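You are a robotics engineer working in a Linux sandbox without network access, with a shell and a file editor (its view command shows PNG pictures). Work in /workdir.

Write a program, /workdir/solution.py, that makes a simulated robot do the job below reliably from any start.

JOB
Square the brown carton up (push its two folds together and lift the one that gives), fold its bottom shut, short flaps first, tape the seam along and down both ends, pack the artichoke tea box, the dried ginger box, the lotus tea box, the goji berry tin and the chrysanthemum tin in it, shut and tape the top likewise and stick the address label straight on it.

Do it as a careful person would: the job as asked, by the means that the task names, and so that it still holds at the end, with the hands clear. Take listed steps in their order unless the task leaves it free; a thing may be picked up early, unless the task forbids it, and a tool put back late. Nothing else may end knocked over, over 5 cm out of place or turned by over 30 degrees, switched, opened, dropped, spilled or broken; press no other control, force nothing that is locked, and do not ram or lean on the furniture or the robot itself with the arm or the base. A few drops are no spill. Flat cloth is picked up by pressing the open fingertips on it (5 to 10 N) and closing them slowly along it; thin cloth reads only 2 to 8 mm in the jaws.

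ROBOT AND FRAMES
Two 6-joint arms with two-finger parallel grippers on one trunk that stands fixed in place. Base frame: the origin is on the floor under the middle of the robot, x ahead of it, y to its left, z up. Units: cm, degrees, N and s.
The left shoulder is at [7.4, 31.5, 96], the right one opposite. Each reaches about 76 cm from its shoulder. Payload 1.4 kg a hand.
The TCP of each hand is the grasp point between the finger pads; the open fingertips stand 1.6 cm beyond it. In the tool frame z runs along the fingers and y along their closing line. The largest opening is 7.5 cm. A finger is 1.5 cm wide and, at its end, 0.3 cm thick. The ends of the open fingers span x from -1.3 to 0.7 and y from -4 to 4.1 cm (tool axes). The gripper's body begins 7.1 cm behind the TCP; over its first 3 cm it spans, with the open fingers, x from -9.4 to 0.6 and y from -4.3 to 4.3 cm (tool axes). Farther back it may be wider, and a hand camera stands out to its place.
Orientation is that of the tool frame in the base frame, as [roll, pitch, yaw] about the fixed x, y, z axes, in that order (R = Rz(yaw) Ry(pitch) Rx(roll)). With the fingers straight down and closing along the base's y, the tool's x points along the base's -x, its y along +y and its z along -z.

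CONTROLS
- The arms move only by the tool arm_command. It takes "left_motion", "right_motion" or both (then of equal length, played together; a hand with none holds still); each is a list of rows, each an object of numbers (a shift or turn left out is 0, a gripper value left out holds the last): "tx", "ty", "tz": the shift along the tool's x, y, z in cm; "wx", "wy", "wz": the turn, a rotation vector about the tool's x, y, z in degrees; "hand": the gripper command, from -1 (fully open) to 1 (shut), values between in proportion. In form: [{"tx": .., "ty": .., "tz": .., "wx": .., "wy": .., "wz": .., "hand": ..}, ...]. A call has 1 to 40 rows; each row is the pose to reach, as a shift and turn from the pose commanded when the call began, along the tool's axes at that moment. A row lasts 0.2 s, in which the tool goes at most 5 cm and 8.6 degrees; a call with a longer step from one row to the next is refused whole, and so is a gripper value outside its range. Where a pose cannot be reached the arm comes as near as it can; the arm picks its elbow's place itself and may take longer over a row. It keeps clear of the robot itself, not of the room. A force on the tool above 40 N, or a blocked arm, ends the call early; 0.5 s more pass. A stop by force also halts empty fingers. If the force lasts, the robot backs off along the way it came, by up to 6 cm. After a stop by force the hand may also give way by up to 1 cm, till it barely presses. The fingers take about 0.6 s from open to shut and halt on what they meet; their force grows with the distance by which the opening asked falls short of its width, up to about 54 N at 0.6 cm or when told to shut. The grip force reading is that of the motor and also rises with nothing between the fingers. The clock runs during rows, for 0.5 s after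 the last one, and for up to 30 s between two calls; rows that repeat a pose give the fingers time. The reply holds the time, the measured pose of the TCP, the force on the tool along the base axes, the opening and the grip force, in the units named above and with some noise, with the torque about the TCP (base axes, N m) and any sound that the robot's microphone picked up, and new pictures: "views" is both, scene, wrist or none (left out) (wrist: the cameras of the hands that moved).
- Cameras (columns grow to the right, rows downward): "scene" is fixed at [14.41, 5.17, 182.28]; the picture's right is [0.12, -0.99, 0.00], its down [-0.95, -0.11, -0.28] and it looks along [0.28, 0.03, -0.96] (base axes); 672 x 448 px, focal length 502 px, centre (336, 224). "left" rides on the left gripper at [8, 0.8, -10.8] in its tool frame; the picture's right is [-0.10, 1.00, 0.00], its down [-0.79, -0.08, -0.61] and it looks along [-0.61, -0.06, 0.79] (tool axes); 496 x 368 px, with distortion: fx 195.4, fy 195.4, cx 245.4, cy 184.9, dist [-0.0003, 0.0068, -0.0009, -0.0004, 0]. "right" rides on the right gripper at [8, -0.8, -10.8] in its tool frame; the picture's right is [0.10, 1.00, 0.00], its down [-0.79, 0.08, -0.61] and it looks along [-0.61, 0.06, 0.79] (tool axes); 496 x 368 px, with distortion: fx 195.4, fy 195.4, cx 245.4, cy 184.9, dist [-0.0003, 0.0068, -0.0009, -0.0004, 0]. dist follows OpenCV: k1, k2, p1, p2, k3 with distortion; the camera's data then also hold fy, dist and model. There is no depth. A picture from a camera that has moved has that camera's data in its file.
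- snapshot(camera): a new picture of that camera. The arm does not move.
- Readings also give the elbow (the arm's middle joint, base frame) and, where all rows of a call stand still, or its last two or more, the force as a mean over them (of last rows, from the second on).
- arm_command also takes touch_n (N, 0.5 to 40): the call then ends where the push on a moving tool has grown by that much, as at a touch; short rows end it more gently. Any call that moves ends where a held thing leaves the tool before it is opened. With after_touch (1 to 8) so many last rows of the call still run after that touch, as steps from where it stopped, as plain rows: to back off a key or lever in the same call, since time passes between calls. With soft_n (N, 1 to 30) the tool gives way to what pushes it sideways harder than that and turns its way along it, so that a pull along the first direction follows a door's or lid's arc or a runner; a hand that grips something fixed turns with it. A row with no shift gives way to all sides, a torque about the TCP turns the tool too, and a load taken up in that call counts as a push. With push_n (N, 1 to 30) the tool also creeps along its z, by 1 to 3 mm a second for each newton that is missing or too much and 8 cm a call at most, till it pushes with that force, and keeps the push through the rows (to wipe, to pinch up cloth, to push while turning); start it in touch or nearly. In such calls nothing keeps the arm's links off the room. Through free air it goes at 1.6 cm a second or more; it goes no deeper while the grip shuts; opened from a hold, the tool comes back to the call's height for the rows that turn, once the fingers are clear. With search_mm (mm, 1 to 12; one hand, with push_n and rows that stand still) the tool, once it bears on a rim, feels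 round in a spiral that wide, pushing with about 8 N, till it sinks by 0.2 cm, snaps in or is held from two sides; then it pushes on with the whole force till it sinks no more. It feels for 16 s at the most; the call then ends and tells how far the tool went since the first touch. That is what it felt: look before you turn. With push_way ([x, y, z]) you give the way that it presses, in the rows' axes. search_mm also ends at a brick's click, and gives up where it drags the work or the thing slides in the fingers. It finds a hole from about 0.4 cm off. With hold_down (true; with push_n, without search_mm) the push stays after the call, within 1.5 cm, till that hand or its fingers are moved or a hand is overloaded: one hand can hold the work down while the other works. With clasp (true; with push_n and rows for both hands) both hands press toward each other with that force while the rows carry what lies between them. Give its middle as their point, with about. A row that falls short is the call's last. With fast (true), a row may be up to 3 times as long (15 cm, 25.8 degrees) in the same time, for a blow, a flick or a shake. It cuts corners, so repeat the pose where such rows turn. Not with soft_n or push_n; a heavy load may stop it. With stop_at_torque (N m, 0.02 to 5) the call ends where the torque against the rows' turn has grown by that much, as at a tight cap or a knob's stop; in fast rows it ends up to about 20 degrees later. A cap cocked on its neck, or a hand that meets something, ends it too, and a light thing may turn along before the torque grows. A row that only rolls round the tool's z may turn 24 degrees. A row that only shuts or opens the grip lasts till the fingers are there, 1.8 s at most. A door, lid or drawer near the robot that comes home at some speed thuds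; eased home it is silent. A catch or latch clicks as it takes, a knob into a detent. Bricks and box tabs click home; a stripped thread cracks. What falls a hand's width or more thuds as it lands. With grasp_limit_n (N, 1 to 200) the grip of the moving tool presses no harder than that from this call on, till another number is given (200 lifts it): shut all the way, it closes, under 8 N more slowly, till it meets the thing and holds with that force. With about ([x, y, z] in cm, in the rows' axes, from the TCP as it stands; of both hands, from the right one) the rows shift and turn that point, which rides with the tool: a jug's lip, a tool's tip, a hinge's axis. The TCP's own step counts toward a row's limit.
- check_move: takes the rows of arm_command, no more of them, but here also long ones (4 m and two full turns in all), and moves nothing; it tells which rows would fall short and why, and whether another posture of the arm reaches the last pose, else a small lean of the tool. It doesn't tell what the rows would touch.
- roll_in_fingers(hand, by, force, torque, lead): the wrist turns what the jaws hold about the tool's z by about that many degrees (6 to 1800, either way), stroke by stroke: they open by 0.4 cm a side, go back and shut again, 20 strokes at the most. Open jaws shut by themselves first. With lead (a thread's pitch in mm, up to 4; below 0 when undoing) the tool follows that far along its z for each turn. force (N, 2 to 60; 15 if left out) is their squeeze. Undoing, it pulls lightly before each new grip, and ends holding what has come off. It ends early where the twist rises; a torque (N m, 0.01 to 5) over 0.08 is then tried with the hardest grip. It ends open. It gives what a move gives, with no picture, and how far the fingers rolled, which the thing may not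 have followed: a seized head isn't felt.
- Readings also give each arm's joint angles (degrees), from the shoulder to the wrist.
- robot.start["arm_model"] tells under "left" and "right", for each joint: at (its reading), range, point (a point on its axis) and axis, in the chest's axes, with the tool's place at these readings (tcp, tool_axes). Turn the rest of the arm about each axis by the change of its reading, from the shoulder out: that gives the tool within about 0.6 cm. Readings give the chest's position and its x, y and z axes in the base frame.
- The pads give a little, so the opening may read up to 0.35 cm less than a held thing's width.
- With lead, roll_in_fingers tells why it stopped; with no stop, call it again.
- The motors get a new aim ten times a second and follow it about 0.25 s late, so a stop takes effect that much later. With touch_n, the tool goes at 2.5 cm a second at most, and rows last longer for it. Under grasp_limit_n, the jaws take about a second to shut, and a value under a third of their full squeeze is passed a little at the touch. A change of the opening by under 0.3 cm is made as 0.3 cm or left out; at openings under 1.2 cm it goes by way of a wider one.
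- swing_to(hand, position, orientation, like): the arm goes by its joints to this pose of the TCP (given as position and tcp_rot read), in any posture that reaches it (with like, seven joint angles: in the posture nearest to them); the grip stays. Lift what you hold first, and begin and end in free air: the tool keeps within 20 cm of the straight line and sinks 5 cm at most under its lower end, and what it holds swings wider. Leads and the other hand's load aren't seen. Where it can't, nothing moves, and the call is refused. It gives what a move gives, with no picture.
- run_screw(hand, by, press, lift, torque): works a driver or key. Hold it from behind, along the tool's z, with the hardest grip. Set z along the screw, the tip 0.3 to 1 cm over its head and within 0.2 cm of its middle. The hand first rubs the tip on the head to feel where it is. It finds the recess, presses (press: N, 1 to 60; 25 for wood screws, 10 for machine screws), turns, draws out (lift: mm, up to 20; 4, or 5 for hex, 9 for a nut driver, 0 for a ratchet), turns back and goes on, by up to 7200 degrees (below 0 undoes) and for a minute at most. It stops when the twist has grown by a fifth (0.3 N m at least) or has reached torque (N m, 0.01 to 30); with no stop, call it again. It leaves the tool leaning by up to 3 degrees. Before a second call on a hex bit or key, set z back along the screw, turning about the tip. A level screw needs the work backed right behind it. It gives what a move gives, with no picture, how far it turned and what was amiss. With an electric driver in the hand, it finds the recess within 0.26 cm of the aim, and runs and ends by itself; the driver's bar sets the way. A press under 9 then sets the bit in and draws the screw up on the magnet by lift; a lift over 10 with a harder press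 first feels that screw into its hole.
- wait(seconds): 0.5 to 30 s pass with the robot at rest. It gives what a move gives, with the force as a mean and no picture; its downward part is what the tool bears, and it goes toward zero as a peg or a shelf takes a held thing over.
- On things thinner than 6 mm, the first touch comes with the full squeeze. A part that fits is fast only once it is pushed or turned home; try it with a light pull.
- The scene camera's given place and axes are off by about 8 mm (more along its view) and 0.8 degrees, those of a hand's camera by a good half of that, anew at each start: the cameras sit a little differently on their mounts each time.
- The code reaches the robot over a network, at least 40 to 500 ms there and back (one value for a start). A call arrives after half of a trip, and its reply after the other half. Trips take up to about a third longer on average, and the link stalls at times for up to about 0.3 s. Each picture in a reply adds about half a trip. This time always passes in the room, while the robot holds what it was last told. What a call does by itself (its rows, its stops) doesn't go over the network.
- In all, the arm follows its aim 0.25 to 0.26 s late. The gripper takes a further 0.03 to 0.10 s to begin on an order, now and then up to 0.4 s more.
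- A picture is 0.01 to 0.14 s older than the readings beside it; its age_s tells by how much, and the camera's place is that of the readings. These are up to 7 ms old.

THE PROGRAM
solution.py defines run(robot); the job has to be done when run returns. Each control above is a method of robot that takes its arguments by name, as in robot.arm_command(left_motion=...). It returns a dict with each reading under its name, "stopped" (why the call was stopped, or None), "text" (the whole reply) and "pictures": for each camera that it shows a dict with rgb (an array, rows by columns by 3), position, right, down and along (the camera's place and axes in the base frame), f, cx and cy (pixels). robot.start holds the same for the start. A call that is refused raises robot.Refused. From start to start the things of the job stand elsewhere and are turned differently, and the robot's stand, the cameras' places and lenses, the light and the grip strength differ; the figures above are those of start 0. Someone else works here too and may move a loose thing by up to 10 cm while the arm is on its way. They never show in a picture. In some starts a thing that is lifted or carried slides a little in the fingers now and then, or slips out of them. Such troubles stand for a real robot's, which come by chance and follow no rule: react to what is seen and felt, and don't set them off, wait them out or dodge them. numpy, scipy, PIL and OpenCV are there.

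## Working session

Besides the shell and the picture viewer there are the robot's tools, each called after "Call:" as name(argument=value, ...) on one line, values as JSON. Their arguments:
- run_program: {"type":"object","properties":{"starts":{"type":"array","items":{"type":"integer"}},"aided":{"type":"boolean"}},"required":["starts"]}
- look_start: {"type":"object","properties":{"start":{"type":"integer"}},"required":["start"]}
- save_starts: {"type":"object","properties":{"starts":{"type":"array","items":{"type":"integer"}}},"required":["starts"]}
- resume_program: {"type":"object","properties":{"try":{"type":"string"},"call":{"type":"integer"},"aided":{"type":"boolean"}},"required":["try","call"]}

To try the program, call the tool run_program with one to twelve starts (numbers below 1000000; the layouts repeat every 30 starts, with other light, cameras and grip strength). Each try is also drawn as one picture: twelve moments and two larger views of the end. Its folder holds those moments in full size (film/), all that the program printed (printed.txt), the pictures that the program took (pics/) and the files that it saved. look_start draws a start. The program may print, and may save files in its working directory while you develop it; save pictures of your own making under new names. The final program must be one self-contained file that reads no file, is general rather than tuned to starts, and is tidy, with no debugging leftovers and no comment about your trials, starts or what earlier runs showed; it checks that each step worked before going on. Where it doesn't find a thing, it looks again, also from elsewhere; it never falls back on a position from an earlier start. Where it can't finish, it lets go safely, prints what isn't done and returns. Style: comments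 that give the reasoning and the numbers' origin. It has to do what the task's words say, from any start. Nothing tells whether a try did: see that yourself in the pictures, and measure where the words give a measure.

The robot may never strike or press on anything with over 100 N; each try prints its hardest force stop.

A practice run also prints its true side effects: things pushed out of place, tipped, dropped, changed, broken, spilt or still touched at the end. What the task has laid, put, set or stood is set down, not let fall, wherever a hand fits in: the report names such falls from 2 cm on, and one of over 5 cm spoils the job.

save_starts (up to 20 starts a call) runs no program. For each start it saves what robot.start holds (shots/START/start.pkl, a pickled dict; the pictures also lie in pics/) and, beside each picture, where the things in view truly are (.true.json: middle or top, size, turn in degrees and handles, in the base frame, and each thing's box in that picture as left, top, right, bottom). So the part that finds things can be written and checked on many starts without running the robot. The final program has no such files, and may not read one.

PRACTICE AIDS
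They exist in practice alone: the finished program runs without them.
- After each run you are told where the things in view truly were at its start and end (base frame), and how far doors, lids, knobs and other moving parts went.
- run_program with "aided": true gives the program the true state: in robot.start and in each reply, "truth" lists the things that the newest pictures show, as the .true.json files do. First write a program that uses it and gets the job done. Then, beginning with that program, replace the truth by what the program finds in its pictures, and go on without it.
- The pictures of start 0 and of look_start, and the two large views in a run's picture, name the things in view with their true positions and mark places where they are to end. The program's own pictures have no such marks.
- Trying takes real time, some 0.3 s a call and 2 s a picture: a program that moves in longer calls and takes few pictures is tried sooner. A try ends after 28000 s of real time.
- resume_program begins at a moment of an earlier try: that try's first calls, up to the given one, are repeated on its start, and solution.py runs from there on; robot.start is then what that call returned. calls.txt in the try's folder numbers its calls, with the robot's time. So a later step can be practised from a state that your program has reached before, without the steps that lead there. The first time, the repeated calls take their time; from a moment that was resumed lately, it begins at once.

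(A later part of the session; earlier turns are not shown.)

```bash
cd /workdir; cat src/a_geom.py src/b_arm.py src/d_things.py
```

```text
import collections
import copy
import functools
import itertools
import math
import re

import cv2
import numpy as np
from scipy.spatial import ConvexHull
from scipy.spatial.transform import Rotation

SIDES = ('left', 'right')
X, Y, Z = np.eye(3)


def vec(*v):
    return np.array(v, float)


def norm(v):
    return float(np.linalg.norm(v))


def unit(v):
    return np.asarray(v, float) / norm(v)


def sin(deg):
    return math.sin(math.radians(deg))


def cos(deg):
    return math.cos(math.radians(deg))


def wrap(deg, period=360):
    return (deg + period / 2) % period - period / 2


def heading(v):
    return math.degrees(math.atan2(v[1], v[0]))


def turn(v):
    """Rotation matrix of a rotation vector in degrees."""
    return cv2.Rodrigues(np.radians(np.asarray(v, float)))[0]


def turn_of(R):
    return np.degrees(Rotation.from_matrix(R).as_rotvec())


def nearest_rotation(M):
    u, _, vt = np.linalg.svd(M)
    return u @ vt


def frame(z, y):
    """Axes with z as given and y as near to the given one as it can be."""
    z = unit(z)
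    x = unit(np.cross(y, z))
    return np.column_stack([x, np.cross(z, x), z])


def tool(yaw=0, pitch=0, roll=0, spin=0):
    """Fingers down, then spun about themselves, raised to point ahead (pitch),
    leaned to point to the left (roll) and turned about the vertical (yaw)."""
    return turn(yaw * Z) @ turn(roll * X) @ turn(-pitch * Y) @ frame(-Z, Y) @ turn(spin * Z)


class Pose:
    """A place and its axes; 'a @ b' is b, given in a's axes."""

    def __init__(self, p=(0, 0, 0), R=None):
        self.p = np.array(p, float)
        self.R = np.eye(3) if R is None else R
        self.push = None

    def pushing(self, force, at=None):
        """This pose for a hand that is to push with a force (in the pose's outer axes) at a point of the tool."""
        pose = Pose(self.p, self.R)
        pose.push = (np.asarray(force, float), TIP if at is None else at)
        return pose

    def __matmul__(self, other):
        if isinstance(other, Pose):
            pose = Pose(self.p + self.R @ other.p, self.R @ other.R)
            pose.push = other.push and (self.R @ other.push[0], other.push[1])
            return pose
        return self.p + np.asarray(other, float) @ self.R.T

    def __add__(self, shift):
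        return Pose(self.p + shift, self.R)

    def __sub__(self, shift):
        return Pose(self.p - shift, self.R)

    def inv(self):
        return Pose(-self.R.T @ self.p, self.R.T)

    def toward(self, other, share):
        return Pose(self.p + share * (other.p - self.p), self.R @ turn(share * turn_of(self.R.T @ other.R)))

    def gap(self, other):
        return norm(other.p - self.p), norm(turn_of(self.R.T @ other.R))


TIP = vec(0, 0, 1.6)  # the fingertips in the tool frame


def tip_at(point, R):
    return Pose(point - R @ TIP, R)


# ---------------------------------------------------------------- the arms' shape and reach

JOINTS = [0, 1, 3, 4, 5, 6]  # the third of the seven readings belongs to no joint
SQUARE = vec(0, 0, 90, 0, 90, 0)  # the posture with the upper arm upright and the rest pointing ahead
WRIST = vec(-4.45, 0, -16.7)  # where the last two axes cross, in the tool frame (arm model)


def beads(a, b, radius, count):
    """Balls (x, y, z, radius) in a row."""
    return np.c_[np.linspace(a, b, count), np.full(count, radius)]


def hand_balls(opening):
    """The gripper in its tool frame: two wedge-shaped fingers, the body and the camera on its stalk."""
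    balls = [beads((8, 0, -10.8), (9, 0, -12.2), 2, 2), beads((1, 0, -13), (6, 0, -13), 1, 3)]
    for s in (1, -1):
        y = s * opening / 2
        balls += [beads((-0.3, y, 1.1), (-0.3, y + s, -6), 0.8, 5), beads((-1.6, y, -0.8), (-7.6, y + s, -6), 0.8, 5),
                  beads((-8.2, 3.4 * s, -7.8), (-0.7, 3.3 * s, -8.3), 1.6, 4), [(-7.9, 3.4 * s, -7.6, 2.2)]]
    return np.vstack(balls)


class Chain:
    """Kinematics of one arm, from the robot's own arm model. Joint angles come in rows."""

    def __init__(self, start, side):
        model, chest = start['arm_model'][side], np.array(start['chest position'])
        self.zero = np.array(model['at'])[JOINTS]
        self.low, self.high = np.array(model['range'])[JOINTS].T
        self.points = np.array(model['point'])[JOINTS] + chest
        self.axes = np.array([unit(model['axis'][j]) for j in JOINTS])
        self.tcp = Pose(np.array(model['tcp']) + chest, nearest_rotation(np.array(model['tool_axes']).T))
        self.points, self.axes, self.tcp, self.zero = *self.links(SQUARE), self.pose(SQUARE), SQUARE
        _, shoulder, elbow, bend, _, _ = self.points
        wrist = self.tcp @ WRIST
        self.upper, self.fore, self.stub = norm(elbow - shoulder), norm(bend - elbow), norm(wrist - bend)
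        self.straight = math.degrees(math.asin((bend - elbow)[2] / self.fore))
        self.low[2] = self.straight + 10  # the elbow keeps some bend, so that it can still give
        # The links as the scene camera shows them, by the joint that each one follows.
        self.balls = {1: beads(shoulder + 9 * Z, elbow, 4.5, 4),
                      2: beads(elbow + [3, 0, 5], bend, 4, 6),
                      3: beads(wrist + 6 * Z, wrist, 3.6, 2),
                      4: beads(wrist + 3 * X, wrist + 6 * X, 3.4, 2)}

    def frames(self, Q):
        """For each joint, how its link has turned and shifted from the square posture."""
        angles = np.radians(np.atleast_2d(Q) - self.zero)[:, :, None, None]
        R, t, frames = np.eye(3), np.zeros(3), []
        for j, (point, axis) in enumerate(zip(self.points, self.axes)):
            K = np.cross(np.eye(3), axis)
            own = np.eye(3) + np.sin(angles[:, j]) * K + (1 - np.cos(angles[:, j])) * (K @ K)
            t, R = t + (R @ (point - own @ point)[..., None])[..., 0], R @ own
            frames.append((R, t))
        return frames

    def links(self, q):
        frames = self.frames(q)
        return (np.array([R[0] @ point + t[0] for (R, t), point in zip(frames, self.points)]),
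                np.array([R[0] @ axis for (R, _), axis in zip(frames, self.axes)]))

    def poses(self, Q):
        return [Pose(t, R) @ self.tcp for R, t in zip(*self.frames(Q)[-1])]

    def pose(self, q):
        return self.poses(q)[0]

    def solve(self, poses):
        """Joint angles for poses, elbow up. A pose too far away gets a straight elbow."""
        R, wrist = np.array([p.R for p in poses]), np.array([p @ WRIST for p in poses]) - self.points[0]
        base = np.arctan2(wrist[:, 1], wrist[:, 0])
        out = np.c_[np.cos(base), np.sin(base), 0 * base]
        along = R[:, :, 2]
        pitch = np.arctan2(-along[:, 2], (along * out).sum(1))
        sway = np.arcsin(np.clip((along * np.cross(Z, out)).sum(1), -1, 1))
        under = -np.sin(pitch)[:, None] * out - np.cos(pitch)[:, None] * Z
        roll = np.arctan2((np.cross(R[:, :, 0], under) * along).sum(1), (R[:, :, 0] * under).sum(1))
        shoulder = self.points[1] - self.points[0]
        r = np.hypot(*wrist.T[:2]) - shoulder[0] - self.stub * np.cos(pitch)
        z = wrist[:, 2] - shoulder[2] + self.stub * np.sin(pitch)
        bend = np.arccos(np.clip((r * r + z * z - self.upper ** 2 - self.fore ** 2) / (2 * self.upper * self.fore), -1, 1))
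        lean = np.arctan2(r, z) - np.arctan2(self.fore * np.sin(bend), self.upper + self.fore * np.cos(bend))
        elbow = bend + math.radians(self.straight)
        sense = np.sign(self.axes[0, 2])  # the two arms count these three joints as mirror images
        return np.degrees(np.c_[sense * base, lean, elbow, pitch - lean - elbow + np.pi / 2, np.pi / 2 - sense * sway, -sense * roll])

    def margin(self, Q):
        """Degrees left to the nearest joint limit."""
        return np.minimum(Q - self.low, self.high - Q).min(-1)

    def body(self, Q, hand):
        """The arm's balls and those given in the tool frame, as (postures, balls, 4)."""
        frames = self.frames(Q)
        parts = [*self.balls.items(), (5, np.c_[self.tcp @ hand[:, :3], hand[:, 3]])]
        centres = np.concatenate([b[:, :3] @ frames[j][0].transpose(0, 2, 1) + frames[j][1][:, None] for j, b in parts], 1)
        radii = np.concatenate([b[:, 3] for _, b in parts])
        return np.dstack([centres, np.broadcast_to(radii, centres.shape[:2])])


class Block:
    """A box to keep clear of: its middle's pose and its size."""

    def __init__(self, pose, size):
        self.pose, self.half = pose, np.asarray(size, float) / 2

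    def gap(self, balls):
        d = abs(self.pose.inv() @ balls[..., :3]) - self.half
        return (np.linalg.norm(np.maximum(d, 0), axis=-1) + np.minimum(d.max(-1), 0) - balls[..., 3]).min(-1)


def gap_between(a, b):
    """The least gap between two sets of balls, posture by posture."""
    squares = (a[..., :3] ** 2).sum(-1)[:, :, None] + (b[..., :3] ** 2).sum(-1)[:, None] - 2 * a[..., :3] @ b[..., :3].transpose(0, 2, 1)
    return (np.sqrt(np.maximum(squares, 0)) - a[:, :, None, 3] - b[:, None, :, 3]).min((1, 2))


# ---------------------------------------------------------------- the things (sizes in cm)

TABLE = 74.0
LONG, WIDE, HIGH, FLAP, CARD = 22.0, 15.0, 10.1, 7.6, 0.35  # the carton: inside length and width, walls, flaps, card
FLAT = 2  # degrees between the walls of the flat carton
OUT = dict(near=-X, left=Y, far=X, right=-Y)  # its walls, as it stands before the robot
ENDS = dict(upper=1, lower=-1)


def spot(x, y, yaw):
    return Pose([x, y, TABLE], turn(yaw * Z))


def yaw_of(pose):
    return heading(pose.R[:, 0])


def hinge(wall):
    """Where a flap turns, seen from the middle of the rim. The short flaps lie one card lower."""
    return OUT[wall] * (WIDE + CARD) / 2 if wall in ('near', 'far') else OUT[wall] * (LONG + CARD) / 2 - CARD * Z


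def on_flap(wall, angle, along, off=0):
    """A point so far along a flap that is folded in by an angle, and so far off its middle plane."""
    return hinge(wall) + along * (Z * cos(angle) - OUT[wall] * sin(angle)) + off * flap_normal(wall, angle)


def flap_normal(wall, angle):
    return OUT[wall] * cos(angle) + Z * sin(angle)


class Carton:
    """The carton as twelve plates. Its own axes: x across, y along the seam, z to the upper end.
    While it lies, that end points at the robot and the far wall is on top."""

    def __init__(self, place, lying=True, shear=FLAT):
        self.place, self.lying, self.shear = place, lying, shear
        self.flaps = {(end, wall): 0.0 for end in ENDS for wall in OUT}

    def copy(self, **changes):
        twin = Carton(self.place, self.lying, self.shear)
        twin.flaps = dict(self.flaps)
        vars(twin).update(changes)
        return twin

    @property
    def shut(self):
        """With one end folded shut it cannot shear."""
        return 90 in self.flaps.values()

    @property
    def pose(self):
        if self.lying:
            return self.place @ Pose((CARD + WIDE / 2 * sin(self.shear)) * Z, turn(-90 * Y))
        return self.place + (HIGH / 2 + (CARD / 2 if self.flaps['lower', 'near'] else FLAP)) * Z

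    @property
    def rim(self):
        return self.pose @ Pose(HIGH / 2 * Z)

    @property
    def floor(self):
        """Under the middle of the wall that it lies on."""
        return self.place @ Pose(WIDE / 2 * cos(self.shear) * Y)

    def set_flaps(self, angle, *walls):
        self.flaps.update({('upper', wall): angle for wall in walls})

    def turn_over(self):
        """Name its parts anew once it lies with the other end toward the robot."""
        mirror = dict(near='far', far='near', left='left', right='right')
        self.flaps = {(end, wall): self.flaps['lower' if end == 'upper' else 'upper', mirror[wall]] for end, wall in self.flaps}
        self.lying = True

    def plates(self):
        """Each wall and flap as a block whose x is its outward normal."""
        slant = vec(sin(self.shear), -cos(self.shear), 0)
        plates, pose = {}, self.pose
        for wall, out in OUT.items():
            if wall in ('near', 'far'):
                normal, middle, size, width = out, out[0] * slant * WIDE / 2, (CARD, LONG, HIGH), LONG
            else:
                normal, middle, size, width = out[1] * np.cross(Z, slant), out * LONG / 2, (CARD, WIDE, HIGH - 2 * CARD), WIDE - 2 * CARD
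            own = pose @ Pose(middle + normal * CARD / 2, np.column_stack([normal, np.cross(Z, normal), Z]))
            plates[wall] = Block(own, size)
            for end, sign in ENDS.items():
                fold = Pose(sign * size[2] / 2 * Z, turn(-sign * self.flaps[end, wall] * Y))
                plates[end, wall] = Block(own @ fold @ Pose(sign * FLAP / 2 * Z), (CARD, width, FLAP))
        return plates

    def points(self):
        """Points all over it, as balls of no size."""
        grid = np.array([(0, a, b) for a in np.linspace(-1, 1, 5) for b in (-1, 1)])
        return np.vstack([np.c_[plate.pose @ (grid * plate.half), np.zeros(len(grid))] for plate in self.plates().values()])


# The tape gun's axes: from the middle of its roller, x away from the handle, y toward the roll, z along the roller.
ROLLER_R, GUN_HALF = 1.25, 2.9
GUN_BLOCKS = [((-10.5, 5.9, 0), (10.6, 10.6, 5.8)), ((-2.1, 0.9, 0), (6.8, 4.4, 5.8)), ((-23, 3.1, 0), (13, 2.4, 3))]
GUN_BALLS = np.vstack([beads((0, 0, -1.6), (0, 0, 1.6), ROLLER_R, 2), beads((-3, 1, -1.2), (-3, 1, 1.2), 1.7, 2),
                       beads((-17, 3.1, 0), (-28.5, 3.1, 0), 1.6, 5),
                       [(-10.4 + 2.4 * cos(a), 6 + 2.4 * sin(a), 0, 3) for a in range(0, 360, 60)]])
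GUN_WEIGHT, GUN_BALANCE = 4.9, vec(-15.5, 3.8, 0)

BOX, TIN = vec(7.8, 4.6, 4.0), vec(5.3, 5.3, 4.0)
GOODS = {'artichoke tea box': BOX, 'dried ginger box': BOX, 'lotus tea box': BOX, 'goji berry tin': TIN, 'chrysanthemum tin': TIN}
GRIPPED = {'tape gun': 2.2, 'address label': 0, **{name: size[1] for name, size in GOODS.items()}}  # the opening that holds each
BOARD_TOP = TABLE + 0.8  # the goods stand on a cutting board

# The label's axes: from its middle, x along it into the feeder.
LABEL = vec(11.4, 7.6, 0.04)
LABEL_TOP = TABLE + 7.5
FEEDER, FEEDER_PLACE = vec(10.7, 11.9, 7.3), Pose([2.95, 0, -3.85])

# The table's axes start at its near left corner, and the instruction board's under the middle of its foot.
TABLE_OUTLINE = [(0, 0), (0, -84.4), (32.3, -105.2), (59.8, -105.2), (59.8, 0)]
BOARD, BOARD_LEAN = vec(0.3, 42.2, 30.4), Pose(R=turn(29 * Y)) @ Pose(15.2 * Z)

# What to keep clear of, as (pose, size) in each thing's axes. With the table go the ornament on it and the water cooler beside it.
BLOCKS = {'table': [(Pose([50, -15, 6]), (18, 20, 14)), (Pose([50, 20, 6]), (45, 34, 90))],
          'instruction board': [(BOARD_LEAN, BOARD + 1)],
          'tape gun': [(Pose(middle), size) for middle, size in GUN_BLOCKS],
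          'label feeder': [(Pose(-0.4 * X), FEEDER + [1, 0, 0.4])],
          'address label': [(Pose(), LABEL + 0.4 * Z)],
          **{name: [(Pose(), size)] for name, size in GOODS.items()}}
ROBOT = [Block(Pose([4.5, 0, 87]), (24, 84, 5)), Block(Pose([0, 0, 120]), (8, 8, 70))]  # its base plate and camera mast


class World:
    """Where everything was last seen or put."""

    def __init__(self):
        self.carton = None
        self.places = {}  # of the other things, by name
        self.holder = {}  # the hand that holds a thing; its place is then in that tool's frame

    def room(self, without=()):
        """What stands on and around the table, but for the carton."""
        return ROBOT + [Block(place @ pose, size) for name, place in self.places.items()
                        if name not in without and name not in self.holder for pose, size in BLOCKS[name]]

    def table(self):
        return Block(self.places['table'] @ Pose([30, -52, -2]), (60, 104, 4))

    def obstacles(self):
        if not self.carton:  # nothing is known yet, but nothing on the table is higher than this
            return ROBOT + [Block(Pose([60, 0, TABLE]), (80, 130, 16))]
        return self.room() + [self.table()] + list(self.carton.plates().values())

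    def from_edge(self, points):
        """How far points lie inside the table's near edge and its cut right corner."""
        x, y, _ = np.moveaxis(self.places['table'].inv() @ points[..., :3], -1, 0)
        return np.minimum(x, (y + 84) * cos(32) + x * sin(32))
```

```bash
cd /workdir; cat src/e_see.py src/e_truth.py
```

```text
# ---------------------------------------------------------------- pictures

# Colours as (log red/green, log green/blue) after white balance, and how far they scatter.
WOOD = vec(0.30, 0.37)
COLOURS = dict(green=((-0.36, 0.36), 0.22), pink=((0.36, -0.14), 0.16), red=((1.05, 0.12), (0.5, 0.25)),
               yellow=((0.1, 1.15), (0.12, 0.45)), orange=((0.55, 0.95), (0.22, 0.33)))


def soft(v):
    """A smooth step from 0 to 1 about v = 0."""
    return 0.5 + 0.5 * np.tanh(v)


class View:
    """One picture with, for each material, how much each pixel looks like it."""

    def __init__(self, name, picture, cast=(0, 0)):
        self.read = Pose(picture['position'], nearest_rotation(np.column_stack([picture[k] for k in ('right', 'down', 'along')])))
        self.f, self.centre = picture['f'], vec(picture['cx'], picture['cy'])
        self.dist = picture.get('dist', np.zeros(5))
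        self.rgb = cv2.GaussianBlur(picture['rgb'].astype(np.float32), (0, 0), 0.7) + 6
        log = np.log(cv2.GaussianBlur(self.rgb, (0, 0), 0.8))
        self.light = log.mean(2) - np.percentile(log.mean(2), 97)
        self.chroma = log[..., :2] - log[..., 1:]
        self.name, self.cast, self.maps = name, cast, {}
        self.hidden = np.zeros((math.ceil(log.shape[0] / 6), math.ceil(log.shape[1] / 6)), bool)  # by the arms, in cells of 6 pixels

    def project(self, camera, points):
        """Pixels of points; those behind the camera or far outside the picture go to (-99, -99)."""
        local = camera.inv() @ points
        ahead = local[..., 2:] > 0.55 * np.linalg.norm(local[..., :2], axis=-1, keepdims=True) + 0.5
        flat = local[..., :2] / np.where(ahead, local[..., 2:], 1e3)
        r2 = (flat ** 2).sum(-1, keepdims=True)
        k1, k2, p1, p2, k3 = self.dist
        flat = flat * (1 + r2 * (k1 + r2 * (k2 + r2 * k3)) + 2 * flat @ [[p2], [p1]]) + r2 * vec(p2, p1)
        return np.where(ahead, flat * self.f + self.centre, -99)

    def inside(self, pixels, margin=3):
        return ((pixels > margin) & (pixels < vec(*self.light.shape[::-1]) - 1 - margin)).all(-1)

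    def hide(self, camera, balls, parts):
        rows, columns = np.indices(self.hidden.shape) * 6 + 2.5
        flat = (np.c_[columns.ravel(), rows.ravel()] - self.centre) / self.f
        points = camera @ np.c_[flat * (1 - self.dist[1] * (flat ** 2).sum(1, keepdims=True) ** 2), np.ones(len(flat))]
        hidden = behind_balls(balls, camera.p, points) | np.isfinite(entries(parts, camera.p, points).min(1))
        self.hidden = cv2.dilate(hidden.reshape(self.hidden.shape).astype(np.uint8), np.ones((3, 3))) > 0

    def free(self, pixels):
        cells = np.clip(pixels // 6, 0, np.array(self.hidden.shape[::-1]) - 1).astype(int)
        return ~self.hidden[cells[..., 1], cells[..., 0]]

    def colour_cast(self):
        """From the table, which is most of the brown in front of the robot, and the least yellow of it."""
        pixels = self.project(self.read, np.array([[(x, y, TABLE) for x in range(32, 80)] for y in range(-40, 40)]))
        chroma = sample(self.chroma, pixels)[self.inside(pixels) & (sample(self.light, pixels) > -2)]
        chroma = chroma[np.linalg.norm(chroma - WOOD, axis=1) < 0.2]
        yellowness = chroma[:, 1] - chroma[:, 0]
        return np.median(chroma[yellowness <= np.percentile(yellowness, 70)], 0) - WOOD

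    def map(self, material):
        if material not in self.maps:
            chroma, lit = self.chroma - self.cast, soft((self.light + 2.5) / 0.25)
            if material in ('card', 'wood'):
                yellower = cv2.GaussianBlur(chroma[..., 1] - chroma[..., 0], (0, 0), 1) - (WOOD[1] - WOOD[0])
                like = soft((0.13 - abs(yellower - 0.04)) / 0.03) * soft((chroma.sum(2) - 0.38) / 0.06) * lit
                if material == 'card':  # it is yellower than the table by 0.07, but less so in the light that the table throws back
                    like *= 0.45 + 0.55 * soft((yellower - 0.03) / 0.025)
            elif material == 'white':
                like = soft((0.19 - np.linalg.norm(chroma, axis=2)) / 0.05) * soft((self.light + 0.55) / 0.2)
            elif material in ('dark', 'finger'):
                like = np.maximum(soft((0.42 - np.linalg.norm(chroma, axis=2)) / 0.12) * soft((-0.9 - self.light) / 0.3), 1 - lit)
            else:
                middle, spread = COLOURS[material]
                like = soft((1.15 - np.linalg.norm((chroma - middle) / spread, axis=2)) / 0.3) * lit
            self.maps[material] = like.astype(np.float32)
        return self.maps[material]


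def sample(image, pixels):
    """The picture's values at a table of pixels."""
    if not pixels.size:
        return np.zeros(pixels.shape[:2] + image.shape[2:])
    return cv2.remap(image, pixels.astype(np.float32), None, cv2.INTER_LINEAR, borderMode=cv2.BORDER_REPLICATE)


class Solid:
    """A convex body in its own axes: the planes of its faces, and its edges with the faces that meet in them."""

    def __init__(self, corners):
        hull = ConvexHull(corners)
        self.planes = np.unique(hull.equations.round(4) + 0.0, axis=0)
        pairs = [(i, k, j) for i, around in enumerate(hull.neighbors) for k, j in enumerate(around)
                 if i < j and hull.equations[i, :3] @ hull.equations[j, :3] < 0.9999]
        self.ends = hull.points[[np.delete(hull.simplices[i], k) for i, k, _ in pairs]]
        self.faces = hull.equations[[[i, j] for i, _, j in pairs]]


@functools.lru_cache(None)
def cuboid(*size):
    return Solid(np.array(list(itertools.product(*[(-s / 2, s / 2) for s in size]))))


def prism(outline, low, high):
    return Solid(np.array([(x, y, z) for x, y in outline for z in (low, high)]))


def cylinder(radius, low, high):
    return prism([(1.006 * radius * cos(a), 1.006 * radius * sin(a)) for a in range(0, 360, 15)], low, high)


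# A solid at a pose. One without a material only hides what lies behind it.
Part = collections.namedtuple('Part', 'solid pose material owner', defaults=[None])


def entries(parts, eye, points):
    """Where the rays from the eye through the points enter each part, as a share of the way (inf: never)."""
    normals = np.vstack([part.solid.planes[:, :3] @ part.pose.R.T for part in parts])
    heights = np.concatenate([part.solid.planes @ np.r_[part.pose.inv() @ eye, 1] for part in parts])
    first = np.cumsum([0] + [len(part.solid.planes) for part in parts[:-1]])
    rates = (points - eye) @ normals.T + 1e-12
    shares = -heights / rates
    enter = np.maximum.reduceat(np.where(rates < 0, shares, -np.inf), first, 1)
    leave = np.minimum.reduceat(np.where(rates > 0, shares, np.inf), first, 1)
    return np.where((enter < leave) & (enter > 0), enter, np.inf)


def behind_balls(balls, eye, points):
    rays, centres = points - eye, balls[:, :3] - eye
    along = rays / np.linalg.norm(rays, axis=1, keepdims=True) @ centres.T
    return (((centres ** 2).sum(1) - along ** 2 < balls[:, 3] ** 2) & (along > 0)).any(1)


class Outline:
    """Points on the parts' visible contours in one view, about every 6 pixels."""

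    def __init__(self, view, camera, parts, everywhere=False):
        eye, rows = camera.p, []
        for k, part in enumerate(parts):
            facing = part.solid.faces @ np.r_[part.pose.inv() @ eye, 1] > 0
            contour = (facing[:, 0] != facing[:, 1]) & bool(part.material)
            ends = part.pose @ part.solid.ends[contour]
            rows.append(np.c_[ends.reshape(-1, 6), part.solid.faces[contour, :, :3].sum(1) @ part.pose.R.T, np.full(len(ends), k)])
        rows = np.vstack(rows)
        counts = np.ceil(np.linalg.norm(rows[:, 3:6] - rows[:, :3], axis=1) / 0.35).astype(int)
        shares = np.concatenate([(np.arange(n) + 0.5) / n for n in counts])[:, None]
        rows = np.repeat(rows, counts, 0)
        points = rows[:, :3] + shares * (rows[:, 3:6] - rows[:, :3])
        pixels = view.project(camera, points)
        steps = np.linalg.norm(view.project(camera, points + (rows[:, 3:6] - rows[:, :3]) / np.repeat(counts, counts)[:, None]) - pixels, axis=1)
        keep = view.inside(pixels) & (np.diff(np.cumsum(np.minimum(steps, 6)) // 6, prepend=0) > 0)
        rows, points, pixels = rows[keep], points[keep], pixels[keep]
        outward = np.cross(rows[:, 3:6] - rows[:, :3], points - eye)
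        outward *= (np.sign((outward * rows[:, 6:9]).sum(1)) / np.linalg.norm(outward, axis=1))[:, None]
        normals = (outward @ camera.R)[:, :2]
        scale = view.f / (camera.inv() @ points)[:, 2] / np.linalg.norm(normals, axis=1)  # pixels per cm
        own = rows[:, 9].astype(int)
        behind = entries(parts, eye, points + outward * (2.5 / scale)[:, None])
        keep = (behind.min(1) > 1 - 0.6 / np.linalg.norm(points - eye, axis=1)) & (entries(parts, eye, points + 0.02 * outward).min(1) > 0.995)
        materials = np.array([str(part.material) for part in parts])
        inner = np.isfinite(behind.min(1)) & (materials[behind.argmin(1)] == materials[own])  # the same material lies behind
        keep &= np.where(materials[own] == 'finger', ~inner, view.free(pixels) | everywhere)
        self.part, self.points, self.pixels, self.outward, self.scale = own[keep], points[keep], pixels[keep], outward[keep], scale[keep]
        self.normals = (normals / np.linalg.norm(normals, axis=1, keepdims=True))[keep]
        self.material, self.inner = materials[self.part], inner[keep]

    def match(self, view, reach):
        """The four best edges in the picture across each point: their offsets in pixels, and strengths from 0 to 1."""
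        steps = np.arange(-reach - 4, reach + 5)
        lines = self.pixels[:, None] + steps[:, None] * self.normals[:, None]
        aside = 1.5 * self.normals[:, None, ::-1] * [1, -1]
        colour = sum(sample(view.rgb, lines + k * aside) for k in (-1, 0, 1))
        change = (colour[:, 5:-3] - colour[:, 3:-5]) / (colour[:, 5:-3] + colour[:, 3:-5] + 60)
        contrast = np.sqrt(change.mean(2) ** 2 + 12 * change.var(2))
        slope = np.linalg.norm(colour[:, 5:-3] - colour[:, 3:-5], axis=2) * np.sqrt(contrast / (abs(change.mean(2)) + 0.3 * contrast + 1e-6))
        like = np.zeros(lines.shape[:2])
        for material in set(self.material):
            like[self.material == material] = sample(view.map(material), lines[self.material == material])
        within, beyond = (like[:, :-8] + like[:, 1:-7] + like[:, 2:-6]) / 3, (like[:, 6:-2] + like[:, 7:-1] + like[:, 8:]) / 3
        strength = contrast ** 2 / (contrast ** 2 + 0.04 ** 2) * np.where(self.inner[:, None], 0.6 * np.maximum(within, beyond), within * (1 - 0.8 * beyond))
        before, here, after = slope[:, :-2], slope[:, 1:-1], slope[:, 2:]
        free = view.inside(lines[:, 5:-5], 1) & (view.free(lines[:, 5:-5]) | (self.material == 'finger')[:, None])
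        strength = strength[:, 1:-1] * ((here >= before) & (here > after) & free)
        offsets = steps[5:-5] + 0.5 * (before - after) / np.minimum(before + after - 2 * here, -1e-6)
        best = np.argsort(-strength, 1)[:, :4]
        return np.clip(np.take_along_axis(offsets, best, 1), -reach, reach), np.take_along_axis(strength, best, 1)


# ---------------- development layer: logs against the truth, resume ----------------
import json, time, os, pickle, base64, zlib, builtins
np.set_printoptions(suppress=True, linewidth=200)
_LOG = open('log.txt', 'w'); _DAT = open('dat.jsonl', 'w')
DEV = dict(n=0, T={}, new={}, pic=0, second='')
def note(*a):
    _LOG.write(' '.join(map(str, a)) + '\n'); _LOG.flush()
def f1(v): return '(' + ' '.join('%.1f' % x for x in v) + ')'
def dump(**kw):
    _DAT.write(json.dumps(kw, default=lambda a: a.tolist()) + '\n'); _DAT.flush()
def trace(arms, control, r):
    DEV['n'] += 1
    if r.get('clock', 0) > globals().get('LIMIT', 1500): raise RuntimeError('out of time')
    new = {t['name'].replace('brown carton ', ''): t for t in r.get('truth', [])}
    DEV['new'] = dict(DEV['new'] if control == 'snapshot' else {}, **new); DEV['T'].update(new)
    extra = [l[:260] for l in r['text'].split('\n') if l and not l.startswith(('left_', 'right_', 'chest', 'clock', 'left joints', 'right joints', 'stopped')) and 'stops so far' not in l]
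    if control != 'snapshot' and (extra or r['stopped']): note('   >>', DEV['n'], (r['stopped'] or '')[:200], *extra)
    dump(n=DEV['n'], control=control, extra=extra, r={k: v for k, v in r.items() if k not in ('pictures', 'text', 'arm_model')})
def flaps():
    return ' '.join('%s=%.0f' % (''.join(w[0] for w in n.split()), t['now']) for n, t in DEV['T'].items() if 'now' in t and (n == 'back wall' and abs(t['now'] - 90) > 4 or 'flap' in n and abs(t['now']) > 5 and abs(t['now'] - 90) > 1.5))
def carton_truth(c):
    T = DEV['T']; t = T['brown carton']; c = c.copy(); second = c.flaps['lower', 'near'] > 45
    yaw = yaw_of(c.place) + wrap(t['yaw'] + 90 - yaw_of(c.place), 180); R = turn(yaw * Z)
    for n in ('left wall', 'right wall', 'back wall'):
        if n in DEV['new'] or n in T and n == 'back wall': c.shear = 180 - T[n]['now'] if n == 'back wall' else T[n]['now']; break
    if second: c.shear = 90
    p = vec(*t['centre']) + R @ (-7.5 * cos(c.shear) * Y + (0 if c.lying else (-1 if second else 1) * (7.5 * sin(c.shear) + .175)) * X)
    c.place = spot(*p[:2], yaw)
    for wall, n in dict(left='left', right='right', near='back' if second else 'front', far='front' if second else 'back').items():
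        k = '%s %s flap' % (n, 'top' if second else 'bottom')
        if k in T: c.flaps['upper', wall] = T[k]['now']
    return c
def thing_truth(name):
    t = DEV['T'].get({'tape gun': 'red tape gun'}.get(name, name))
    return t and Pose(t['centre'], turn(t['yaw'] * Z)) @ {'tape gun': Pose([14.1, -4.9, 0]), 'address label': Pose(R=turn(90 * Z))}.get(name, Pose())
def off_truth(k):
    if 'brown carton' not in DEV['T']: return ''
    t = carton_truth(k).place
    return 'D%s t%.0f' % (f1([*(k.place.inv() @ t.p)[:2], wrap(yaw_of(t) - yaw_of(k.place))]), DEV['T']['brown carton']['tilt'])
def show(job, tag, *more):
    a, o = job.arms, '%d %s' % (DEV['n'], tag)
    for h in SIDES:
        e = a.tip(h) - a.goal[h] @ TIP
        if a.goal[h].gap(REST[h])[0] > 1: o += ' |%s%s' % (h[0], f1(job.carton.place.R.T @ e)) + (' w%.2f' % a.width(h) if .1 < a.width(h) < 7.3 else '')
    o += ' ' + off_truth(job.carton)
    for m in more:
        if m in DEV['T']: t = DEV['T'][m]; o += ' %s y%.0f t%.0f' % (f1(job.carton.place.inv() @ vec(*t['centre'])), wrap(t['yaw'] - yaw_of(job.carton.place) - 90, 180), t['tilt'])
    note(o, flaps(), *[m for m in more if m not in DEV['T']])
def show_look(job, name):
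    e, c = job.eyes, job.carton; o = '%d  see %s q%.2f/%d %s' % (DEV['n'], name[:6], e.quality(name), e.seen.get(name, (0, 0))[1], DEV['second'] if DEV['second'] != '0/1' else '')
    if name == 'carton':
        o += ' %s sh%.0f f%s %s %s' % (f1([*c.place.p[:2], yaw_of(c.place)]), c.shear, str([round(c.flaps['upper', w]) for w in OUT]).replace(', ', ','), off_truth(c), flaps())
    elif name in job.world.holder: g = job.world.places[name] @ job.grips[name]; o += ' slid' + f1([*g.p, *turn_of(g.R)])
    else:
        p, t = e.place(name), thing_truth(name); o += ' ' + f1([*p.p, yaw_of(p)]) + (' D' + f1([*(t.p - p.p), wrap(yaw_of(t) - yaw_of(p), 180) * (name not in TINS)]) if t else '')
    note(o)
def film(job, *cams):
    for c in cams or ['scene']:
        trace(job.arms, 'snapshot', job.arms.robot.snapshot(camera=c)); dump(pic=c, n=DEV['n'], tag='film', expect=expected(job.world))
def expected(w):
    w = w.carton; return w and dict(p=w.place.p, yaw=yaw_of(w.place), lying=w.lying, shear=w.shear, flaps=list(w.flaps.values()))
def fake(robot): return hasattr(type(robot), 'FAKE')
```

```bash
cd /workdir; cat src/e_fit.py
```

```text
# ---------------------------------------------------------------- finding things, and the arms' own errors

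CAMERAS = ('scene', *SIDES)
GOODS_COLOURS = dict(zip(GOODS, ('green', 'orange', 'pink', 'red', 'yellow')))
SHAPES = {
    'table': [Part(prism(TABLE_OUTLINE, -2.9, 0), Pose(), 'wood'), Part(cuboid(16, 18, 6), Pose([51, -14, 3]), None)],  # with the ornament on it
    'instruction board': [Part(cuboid(*BOARD), BOARD_LEAN, 'white')],
    'tape gun': [Part(cylinder(3.8, -0.05, 0.05), Pose([-10.55, 5.85, 2.45]), 'red'), Part(cylinder(5.33, -2.4, 2.4), Pose([-10.55, 5.85, 0]), 'orange'),
                 Part(cuboid(12.9, 2, 2.85), Pose([-23, 3.1, 0]), 'red'), Part(cuboid(6.8, 4.4, 5.4), Pose([-2.1, 0.9, 0]), None)],
    'label feeder': [Part(cuboid(*FEEDER), Pose(), 'dark')],
    'address label': [Part(cuboid(*LABEL), Pose(), 'white')],
    **{name: [Part(cuboid(*BOX) if size is BOX else cylinder(TIN[0] / 2, -2, 2), Pose(), GOODS_COLOURS[name])] for name, size in GOODS.items()}}
# The pointed end of a finger, from its inner face, and the rest of the hand, which hides what lies behind it.
FINGER = [(1.55, 0.6, -0.55, 0.26), (-0.7, 0.6, -2.25, 0.67), (-3.2, 0.6, -4, 1.64)]  # sections: z, x of the front and the rear, thickness
FINGERS = [(sign, Solid(np.array([corner for z, front, rear, thick in piece for corner in ((front, 0, z), (rear, 0, z), (front, sign * thick, z))])))
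           for sign in (1, -1) for piece in zip(FINGER, FINGER[1:])]
PALM = Part(cuboid(10.2, 11.5, 14), Pose([-4.3, 0, -10.1]), None)


TINS = [name for name, size in GOODS.items() if size is TIN]
# Each thing's height over the table, and the turns to try in a search.
LOOSE = {'tape gun': (GUN_HALF, np.arange(-180, 180, 8)), 'address label': (LABEL_TOP - TABLE, np.arange(-84, 85, 12)),
         **{name: (BOARD_TOP - TABLE + 2, np.zeros(1) if name in TINS else np.arange(-90, 90, 15)) for name in GOODS}}
SLIDE = vec(0.5, 0.1, 0.5, 1, 3, 1)  # how a thing may sit in the fingers: their pads fix three of its six freedoms


def moved(pose, by):
    """A pose shifted (cm) and turned about its own origin (degrees)."""
    return Pose(pose.p + by[:3], turn(by[3:6]) @ pose.R)


def on_table(shift, yaw, lift=0):
    """A doubt of a thing that stands on something."""
    return vec(shift, shift, lift, 0, 0, yaw)


def carton_doubt(shift, yaw, shear=0.5, flaps=0):
    return np.r_[on_table(shift, yaw), shear, np.broadcast_to(flaps, 4)]


class Eyes:
    """Fits the outlines of known shapes to the pictures. One Kalman filter estimates all at once: the things'
    places, how each camera sits on its mount, and what the joints' readings are off by. A hand's camera
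    sees its own fingers, so it ties the true fingertips to the things."""

    def __init__(self, robot, arms, world):
        self.robot, self.arms, self.world = robot, arms, world
        self.casts = {}
        self.mount = {s: arms.read[s].inv() @ View(s, robot.start['pictures'][s]).read for s in SIDES}
        self.skew = {name: np.zeros(6) for name in CAMERAS}
        self.slots, self.cov = {}, np.zeros((0, 0))
        self.views, self.seen, self.postures, self.left_out = [], {}, {}, set()
        self.doubt('scene', (0.8, 0.8, 1.6, 0.8, 0.8, 0.8))
        for side in SIDES:
            self.doubt(side, (0.4, 0.4, 0.9, 0.5, 0.5, 0.5))
            self.doubt(side + ' arm', (1.5, 1.5, 1.8, 2.2, 2, 1.8))
        # The fingers start wide open, which tells how far away the camera sits.
        self.fit([View(s, robot.start['pictures'][s]) for s in SIDES], (14, 6, 4))

    # ------------------------------------------------------------ what is estimated

    def doubt(self, name, sigma, anew=False):
        """Add to the uncertainty of something, or start it anew."""
        if name not in self.slots:
            self.slots[name] = len(self.cov) + np.arange(len(sigma))
            self.cov = np.pad(self.cov, (0, len(sigma)))
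        slot = self.slots[name]
        if anew:
            self.cov[slot], self.cov[:, slot] = 0, 0
        self.cov[slot, slot] += np.square(sigma)

    def nudge(self, name, by):
        if name in CAMERAS:
            self.skew[name] = self.skew[name] + by
        elif name.endswith(' arm'):
            self.arms.fault[name[:-4]] = self.arms.fault[name[:-4]] + by
        elif name == 'carton':  # as any thing, and then its shear and its upper flaps
            carton = self.world.carton
            carton.place = moved(carton.place, by)
            floor, carton.shear = carton.floor, carton.shear + by[6]
            carton.place = floor @ Pose(-WIDE / 2 * cos(carton.shear) * Y)
            for wall, angle in zip(OUT, by[7:]):
                carton.flaps['upper', wall] += angle
        elif name in self.world.holder:
            self.world.places[name] = moved(Pose(), by) @ self.world.places[name]
        elif name in self.world.places:
            self.world.places[name] = moved(self.world.places[name], by)

    def parts(self, name):
        world = self.world
        if name == 'carton':
            plates = world.carton.plates() if world.carton else {}
            return [Part(cuboid(*2 * plate.half), plate.pose, 'card', name) for key, plate in plates.items() if key not in self.left_out]
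        if name in SIDES:
            place, half = self.arms.pose(name), self.arms.width(name) / 2
            shapes = [Part(solid, Pose(sign * half * Y), 'finger') for sign, solid in FINGERS] + [PALM]
        else:
            place, shapes = self.place(name), SHAPES[name]
        return [Part(part.solid, place @ part.pose, part.material, name) for part in shapes]

    def camera(self, view):
        nominal = view.read if view.name == 'scene' else self.arms.pose(view.name) @ self.mount[view.name]
        return nominal @ moved(Pose(), self.skew[view.name])

    def everything(self, view):
        """Only a hand's own camera is near enough to make out its fingers."""
        return [part for name in ['carton', *self.world.places] + [view.name] * (view.name in SIDES) for part in self.parts(name)]

    # ------------------------------------------------------------ fitting

    def take(self, *cameras):
        arms, self.views = self.arms, []
        for name in cameras:
            reply = self.robot.snapshot(camera=name)
            trace(self.arms, 'snapshot', reply); dump(pic=name, n=DEV['n'], tag='', expect=expected(self.world))  #D
            view = View(name, reply['pictures'][name])
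            if name in SIDES:  # the arm may have crept since its last reading
                arms.read[name] = view.read @ self.mount[name].inv()
            if name not in self.casts:
                self.casts[name] = view.colour_cast()
            view.cast = self.casts[name]
            self.hide_arms(view)
            self.views.append(view)
        return self.views

    def hide_arms(self, view):
        arms, camera = self.arms, self.camera(view)
        balls = np.vstack([arms.chain[s].body(arms.chain[s].solve([arms.pose(s)]), hand_balls(arms.width(s)))[0] for s in SIDES if s != view.name])
        view.hide(camera, balls, [part for s in SIDES for part in self.parts(s)])

    def rates(self, view):
        """How fast each part moves past the camera with each number of the filter, as a twist about the base's origin."""
        def frames(name):
            owners = {name, name[:-4], *(held for held, side in self.world.holder.items() if name == side + ' arm')}
            return [self.camera(view)] + [part.pose for owner in present if owner in owners for part in self.parts(owner)], owners

        parts = self.everything(view)
        present, rates = list(dict.fromkeys(part.owner for part in parts)), np.zeros((len(parts), 6, len(self.cov)))
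        for name, slot in self.slots.items():
            before, owners = frames(name)
            for k in np.flatnonzero(self.cov[slot, slot]):
                step = 0.01 * np.eye(len(slot))[k]
                self.nudge(name, step)
                after, _ = frames(name)
                self.nudge(name, -step)
                spins = np.array([b.R @ a.R.T for a, b in zip(before, after)])[:, [2, 0, 1], [1, 2, 0]]
                twists = np.c_[[b.p - a.p for a, b in zip(before, after)] - np.cross(spins, [a.p for a in before]), spins] / 0.01
                rates[[part.owner in owners for part in parts], :, slot[k]] = twists[1:]
                rates[:, :, slot[k]] -= twists[0]
        return rates

    def measure(self, view, rates, reach):
        """For each point of the outlines: how it moves with the filter's numbers, the edges near it, and how much it counts."""
        self.hide_arms(view)
        parts = self.everything(view)
        outline = Outline(view, self.camera(view), parts)
        lever = np.c_[outline.outward, np.cross(outline.points, outline.outward)] * outline.scale[:, None]
        noise = np.hypot(0.7, 0.1 * outline.scale)  # pixels: the picture's, and a millimetre of the shapes'
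        worth = 1 / (2 + np.bincount(outline.part)[outline.part] / 12)  # the points of one part err alike
        owners = np.array([part.owner for part in parts])[outline.part]
        return (np.einsum('ni,nij->nj', lever, rates[outline.part]), *outline.match(view, reach), noise, worth, owners, outline.inner)

    def fit(self, views, reaches=(26, 9, 4)):
        """Each point takes the edge that suits best, first loosely and then ever more strictly."""
        rates, total = [self.rates(view) for view in views], np.zeros(len(self.cov))
        for reach in reaches:
            slopes, offsets, strengths, noise, worth, owners, inner = map(
                np.concatenate, zip(*[self.measure(view, rate, reach) for view, rate in zip(views, rates)]))
            spread = np.minimum(((slopes @ self.cov) * slopes).sum(1), (reach / 2.2) ** 2)
            step = np.zeros(len(total))
            for loose in (1, 1, 0.6, 0.35, 0.2, 0.1, 0.05, 0, 0):
                variance = noise ** 2 + loose * spread
                chances = strengths * np.exp(-(offsets - (slopes @ step)[:, None]) ** 2 / (3 * variance[:, None]))
                shares = chances / (0.12 + chances.sum(1, keepdims=True)) * (worth / variance)[:, None]
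                gain = np.linalg.solve(np.eye(len(total)) + self.cov @ (slopes.T * shares.sum(1) @ slopes), self.cov)
                step = gain @ (slopes.T @ ((shares * offsets).sum(1) + shares.sum(1) * (slopes @ total))) - total
            total += step
            for name, slot in self.slots.items():
                self.nudge(name, step[slot])
        self.cov = (gain + gain.T) / 2
        found, counts = np.minimum(chances.max(1) / 0.35, 1), np.where(inner, 0.3, 1)
        self.seen = {name: (found @ (counts * (owners == name)), counts[owners == name].sum()) for name in set(owners)}

    def fit_all(self, views):
        """The scene camera goes first: it errs least, and brings the hands' cameras within reach of the right edges."""
        self.fit([view for view in views if view.name == 'scene'] or views, (26, 8))
        self.fit(views)

    def quality(self, name):
        """The share of a thing's outline that the last fit found, marked down where little of it is in view."""
        found, points = self.seen.get(name, (0, 0))
        return found / (points + 4)

    def evidence(self, name):
        found, points = self.seen.get(name, (0, 0))
        return found - 0.35 * points

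    def search(self, views, name, shifts, changes):
        """Move a thing to where its material lies within its outline and not beyond. Tries each change at each shift."""
        anchor, best = self.parts(name)[0].pose.p, (-np.inf, None)
        for change in changes:
            self.nudge(name, change)
            parts = self.parts(name)
            ways = shifts + (anchor - parts[0].pose.p) * (name != 'carton' and name not in self.world.holder)
            scores, count = np.zeros(len(ways)), 1
            for view in views:
                camera = self.camera(view)
                outline = Outline(view, camera, parts, everywhere=True)
                outer = np.flatnonzero(~outline.inner)
                outer = outer[::len(outer) // 50 + 1]
                for material in set(outline.material[outer]):
                    pick = outer[outline.material[outer] == material]
                    within, beyond = (view.project(camera, ways[:, None] + outline.points[pick] + gap * outline.outward[pick]) for gap in (-0.8, 0.8))
                    clear = view.inside(within) & view.inside(beyond) & view.free(within) & view.free(beyond)
                    scores += ((sample(view.map(material), within) ** 2 - sample(view.map(material), beyond) ** 2) * clear).sum(1)
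                count += len(outer)
            self.nudge(name, -change)
            if scores.max() / count > best[0]:
                best = scores.max() / count, change + np.pad(ways[scores.argmax()], (0, len(change) - 3))
        self.nudge(name, best[1])

    def sweep(self, views, name, angles, within=200):
        """Search the table for a thing, wherever its material shows and no other thing accounts for that."""
        part = self.parts(name)[0]
        others = [other for other in self.everything(views[0]) if other.owner not in (name, 'label feeder', 'carton') and other.material != 'wood']
        points = self.world.places['table'] @ (grid(32, 54) + [30, -52, part.pose.p[2] - TABLE])
        shows = np.zeros(len(points), bool)
        for view in views:
            camera = self.camera(view)
            pixels = view.project(camera, points)
            like = sample(view.map(part.material), pixels.reshape(65, -1, 2))
            shows |= ((cv2.dilate(like, np.ones((3, 3))).ravel() > 0.7) & view.inside(pixels) & view.free(pixels)
                      & np.isinf(entries(others, camera.p, points).min(1)))
        for block in self.world.room(without=(name, 'label feeder')):
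            shows &= block.gap(np.c_[points, np.full(len(points), 2)][:, None]) > 0
        shifts, size = points[shows] - part.pose.p, len(self.slots[name])
        self.search(views, name, np.vstack([0 * X, shifts[np.linalg.norm(shifts, axis=1) < within]]), turns(angles, size))
        self.search(views, name, grid(1.5, 1.5, 0.5), turns((-6, -3, 0, 3, 6), size))

    def save(self):
        return copy.deepcopy((self.world.carton, self.world.places, self.skew, self.arms.fault, self.slots, self.cov, self.seen))

    def restore(self, state):
        self.world.carton, self.world.places, self.skew, self.arms.fault, self.slots, self.cov, self.seen = copy.deepcopy(state)

    # ------------------------------------------------------------ looking

    def survey(self):
        """Find everything: the big things from above, which sets the hands' cameras right, and then the small
        ones in all pictures, since the arms hide some from above. Gives the names of those not found."""
        world, views = self.world, self.take(*CAMERAS)
        world.carton, world.places = None, {'table': spot(28, 50, 0)}
        self.doubt('table', on_table(2, 1.5), anew=True)
        self.search(views[:1], 'table', grid(16, 16), turns((0,)))
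        middle = world.places['table'] @ Pose([25, -52, 0])
        world.places['instruction board'] = middle @ Pose(13 * X)
        self.doubt('instruction board', on_table(1.5, 4), anew=True)
        self.search(views[:1], 'instruction board', grid(12, 12), turns(range(-16, 17, 4)))
        world.carton = Carton(middle @ Pose(-9 * X))
        self.doubt('carton', carton_doubt(1.5, 5), anew=True)
        self.sweep(views[:1], 'carton', range(-48, 49, 6))
        self.fit(views[:1])
        self.fit(views[1:])
        for name, (height, _) in LOOSE.items():
            world.places[name] = middle + height * Z
            self.find(views, name)
        self.fit(views, (12, 6, 4))
        return [name for name in ('table', 'carton', *LOOSE) if not self.sure(name)]

    def find(self, views, name, within=200):
        self.doubt(name, on_table(1.2, 8 * (name not in TINS), 0.3 * (name in GOODS)), anew=True)
        self.sweep(views, name, LOOSE[name][1] - (wrap(yaw_of(self.world.places[name]), 180) if name == 'address label' else 0), within)
        if name == 'address label' and abs(self.world.places[name].p[2] - LABEL_TOP) < 1:
            self.world.places['label feeder'] = self.world.places[name] @ FEEDER_PLACE
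            self.doubt('label feeder', on_table(1.2, 5), anew=True)

    def sure(self, name):
        """Well matched, and by edges that fix its turn (the gun's round roll alone does not)."""
        yaw = self.slots[name][5]
        return self.quality(name) > (0.5 if name == 'carton' else 0.42) and self.cov[yaw, yaw] < (5 if name in GOODS else 2) ** 2

    def place(self, name):
        place, holder = self.world.places[name], self.world.holder.get(name)
        return self.arms.pose(holder) @ place if holder else place

    def look(self, name, cameras, searches, enough, refine=None):
        """Fit everything from where it is believed to be. Unless the thing then matches well enough,
        start again after each search, and keep the best."""
        views = self.take(*cameras)
        for side in SIDES:  # the joints' errors change with the posture, by up to 0.6 degrees
            posture = np.array(self.arms.reply[side + '_joint angles'])
            self.doubt(side + ' arm', np.full(6, min(0.6, 0.1 + norm(posture - self.postures.get(side, posture)) / 150)))
            self.postures[side] = posture
        before, results = self.save(), []
        for search in (None, *searches):
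            if search:
                self.restore(before)
                search(views)
            self.fit_all(views)
            if refine:
                refine(views)
            results.append((self.evidence(name), len(results), self.save()))
            if self.quality(name) > enough:
                break
        self.restore(max(results)[2])
        DEV['second'] = '%d/%d' % (max(results)[1], len(results))  #D
        return self.sure(name)

    def look_at(self, name, *cameras, within=15):
        """Someone may have moved it by 10 cm."""
        self.doubt(name, on_table(0.5, 4 * (name not in TINS)))
        return self.look(name, cameras, [lambda views: self.find(views, name, within)], 0.8)

    def look_at_held(self, name, *cameras):
        slides = np.array([(x, 0, z, 0, angle, 0) for x in range(-3, 4) for z in (-1, 0, 1) for angle in range(-24, 25, 8)], float)
        self.doubt(name, SLIDE, anew=True)
        return self.look(name, cameras, [lambda views: self.search(views, name, np.zeros((1, 3)), slides)], 0.6)

    def look_at_carton(self, *cameras, others=(), scan=()):
        """others: the other states that it may be in. scan: the flaps that may stand at any angle."""
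        def search(guess, views):
            self.world.carton = guess.copy()
            self.search(views, 'carton', grid(11, 11), turns(range(-30, 31, 5), 11))

        def walls_first(views):
            self.left_out = {('upper', wall) for wall in scan}
            self.fit_all(views)
            self.scan_flaps(scan, views)

        carton = self.world.carton
        self.doubt('carton', carton_doubt(1, 4, 0.5 if carton.shut else 3, [4 * (carton.flaps['upper', wall] != 90) for wall in OUT]), anew=True)
        searches = [walls_first] * bool(scan) + [functools.partial(search, guess) for guess in (carton.copy(), *others)]
        return self.look('carton', cameras or CAMERAS, searches, 0.6, scan and functools.partial(self.scan_flaps, scan))

    def scan_flaps(self, walls, views):
        def score(wall, angle):
            flaps['upper', wall], total = angle, 0
            for view in views:
                outline = Outline(view, self.camera(view), self.parts('carton'))
                offsets, strengths = outline.match(view, 6)
                total += (np.minimum((strengths * np.exp(-(offsets / 3.5) ** 2)).max(1) / 0.35, 1) - 0.45) @ np.where(outline.inner, 0.3, 1)
            return total

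        flaps, changed = self.world.carton.flaps, np.zeros(4)
        for wall in walls:
            was = flaps['upper', wall]
            self.left_out.discard(('upper', wall))
            flaps['upper', wall] = max((was, *range(-16, 90, 8)), key=lambda angle: score(wall, angle) + 4 * (angle == was))
            changed[list(OUT).index(wall)] = flaps['upper', wall] != was
        if changed.any():
            self.doubt('carton', carton_doubt(0.3, 1, 0, 5 * changed))
            self.fit(views, (8, 4))

    def shows(self, material, points, normal):
        """How much points on a surface look like a material in the last pictures; NaN where none shows them well."""
        like = np.full(len(points), np.nan)
        for view in self.views:
            camera = self.camera(view)
            pixels, rays = view.project(camera, points), camera.p - points
            shown = (view.inside(pixels) & view.free(pixels) & (rays @ normal > 0.25 * np.linalg.norm(rays, axis=1))
                     & (entries(self.everything(view), camera.p, points + 0.3 * normal).min(1) > 1))
            like = np.fmax(like, np.where(shown, sample(view.map(material), pixels[None])[0], np.nan))
        return like


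def grid(span_x, span_y, step=1.0):
    return np.array([(x, y, 0) for x in np.arange(-span_x, span_x + 0.01, step) for y in np.arange(-span_y, span_y + 0.01, step)])


def turns(angles, size=6):
    return np.outer(angles, np.eye(size)[5])
```

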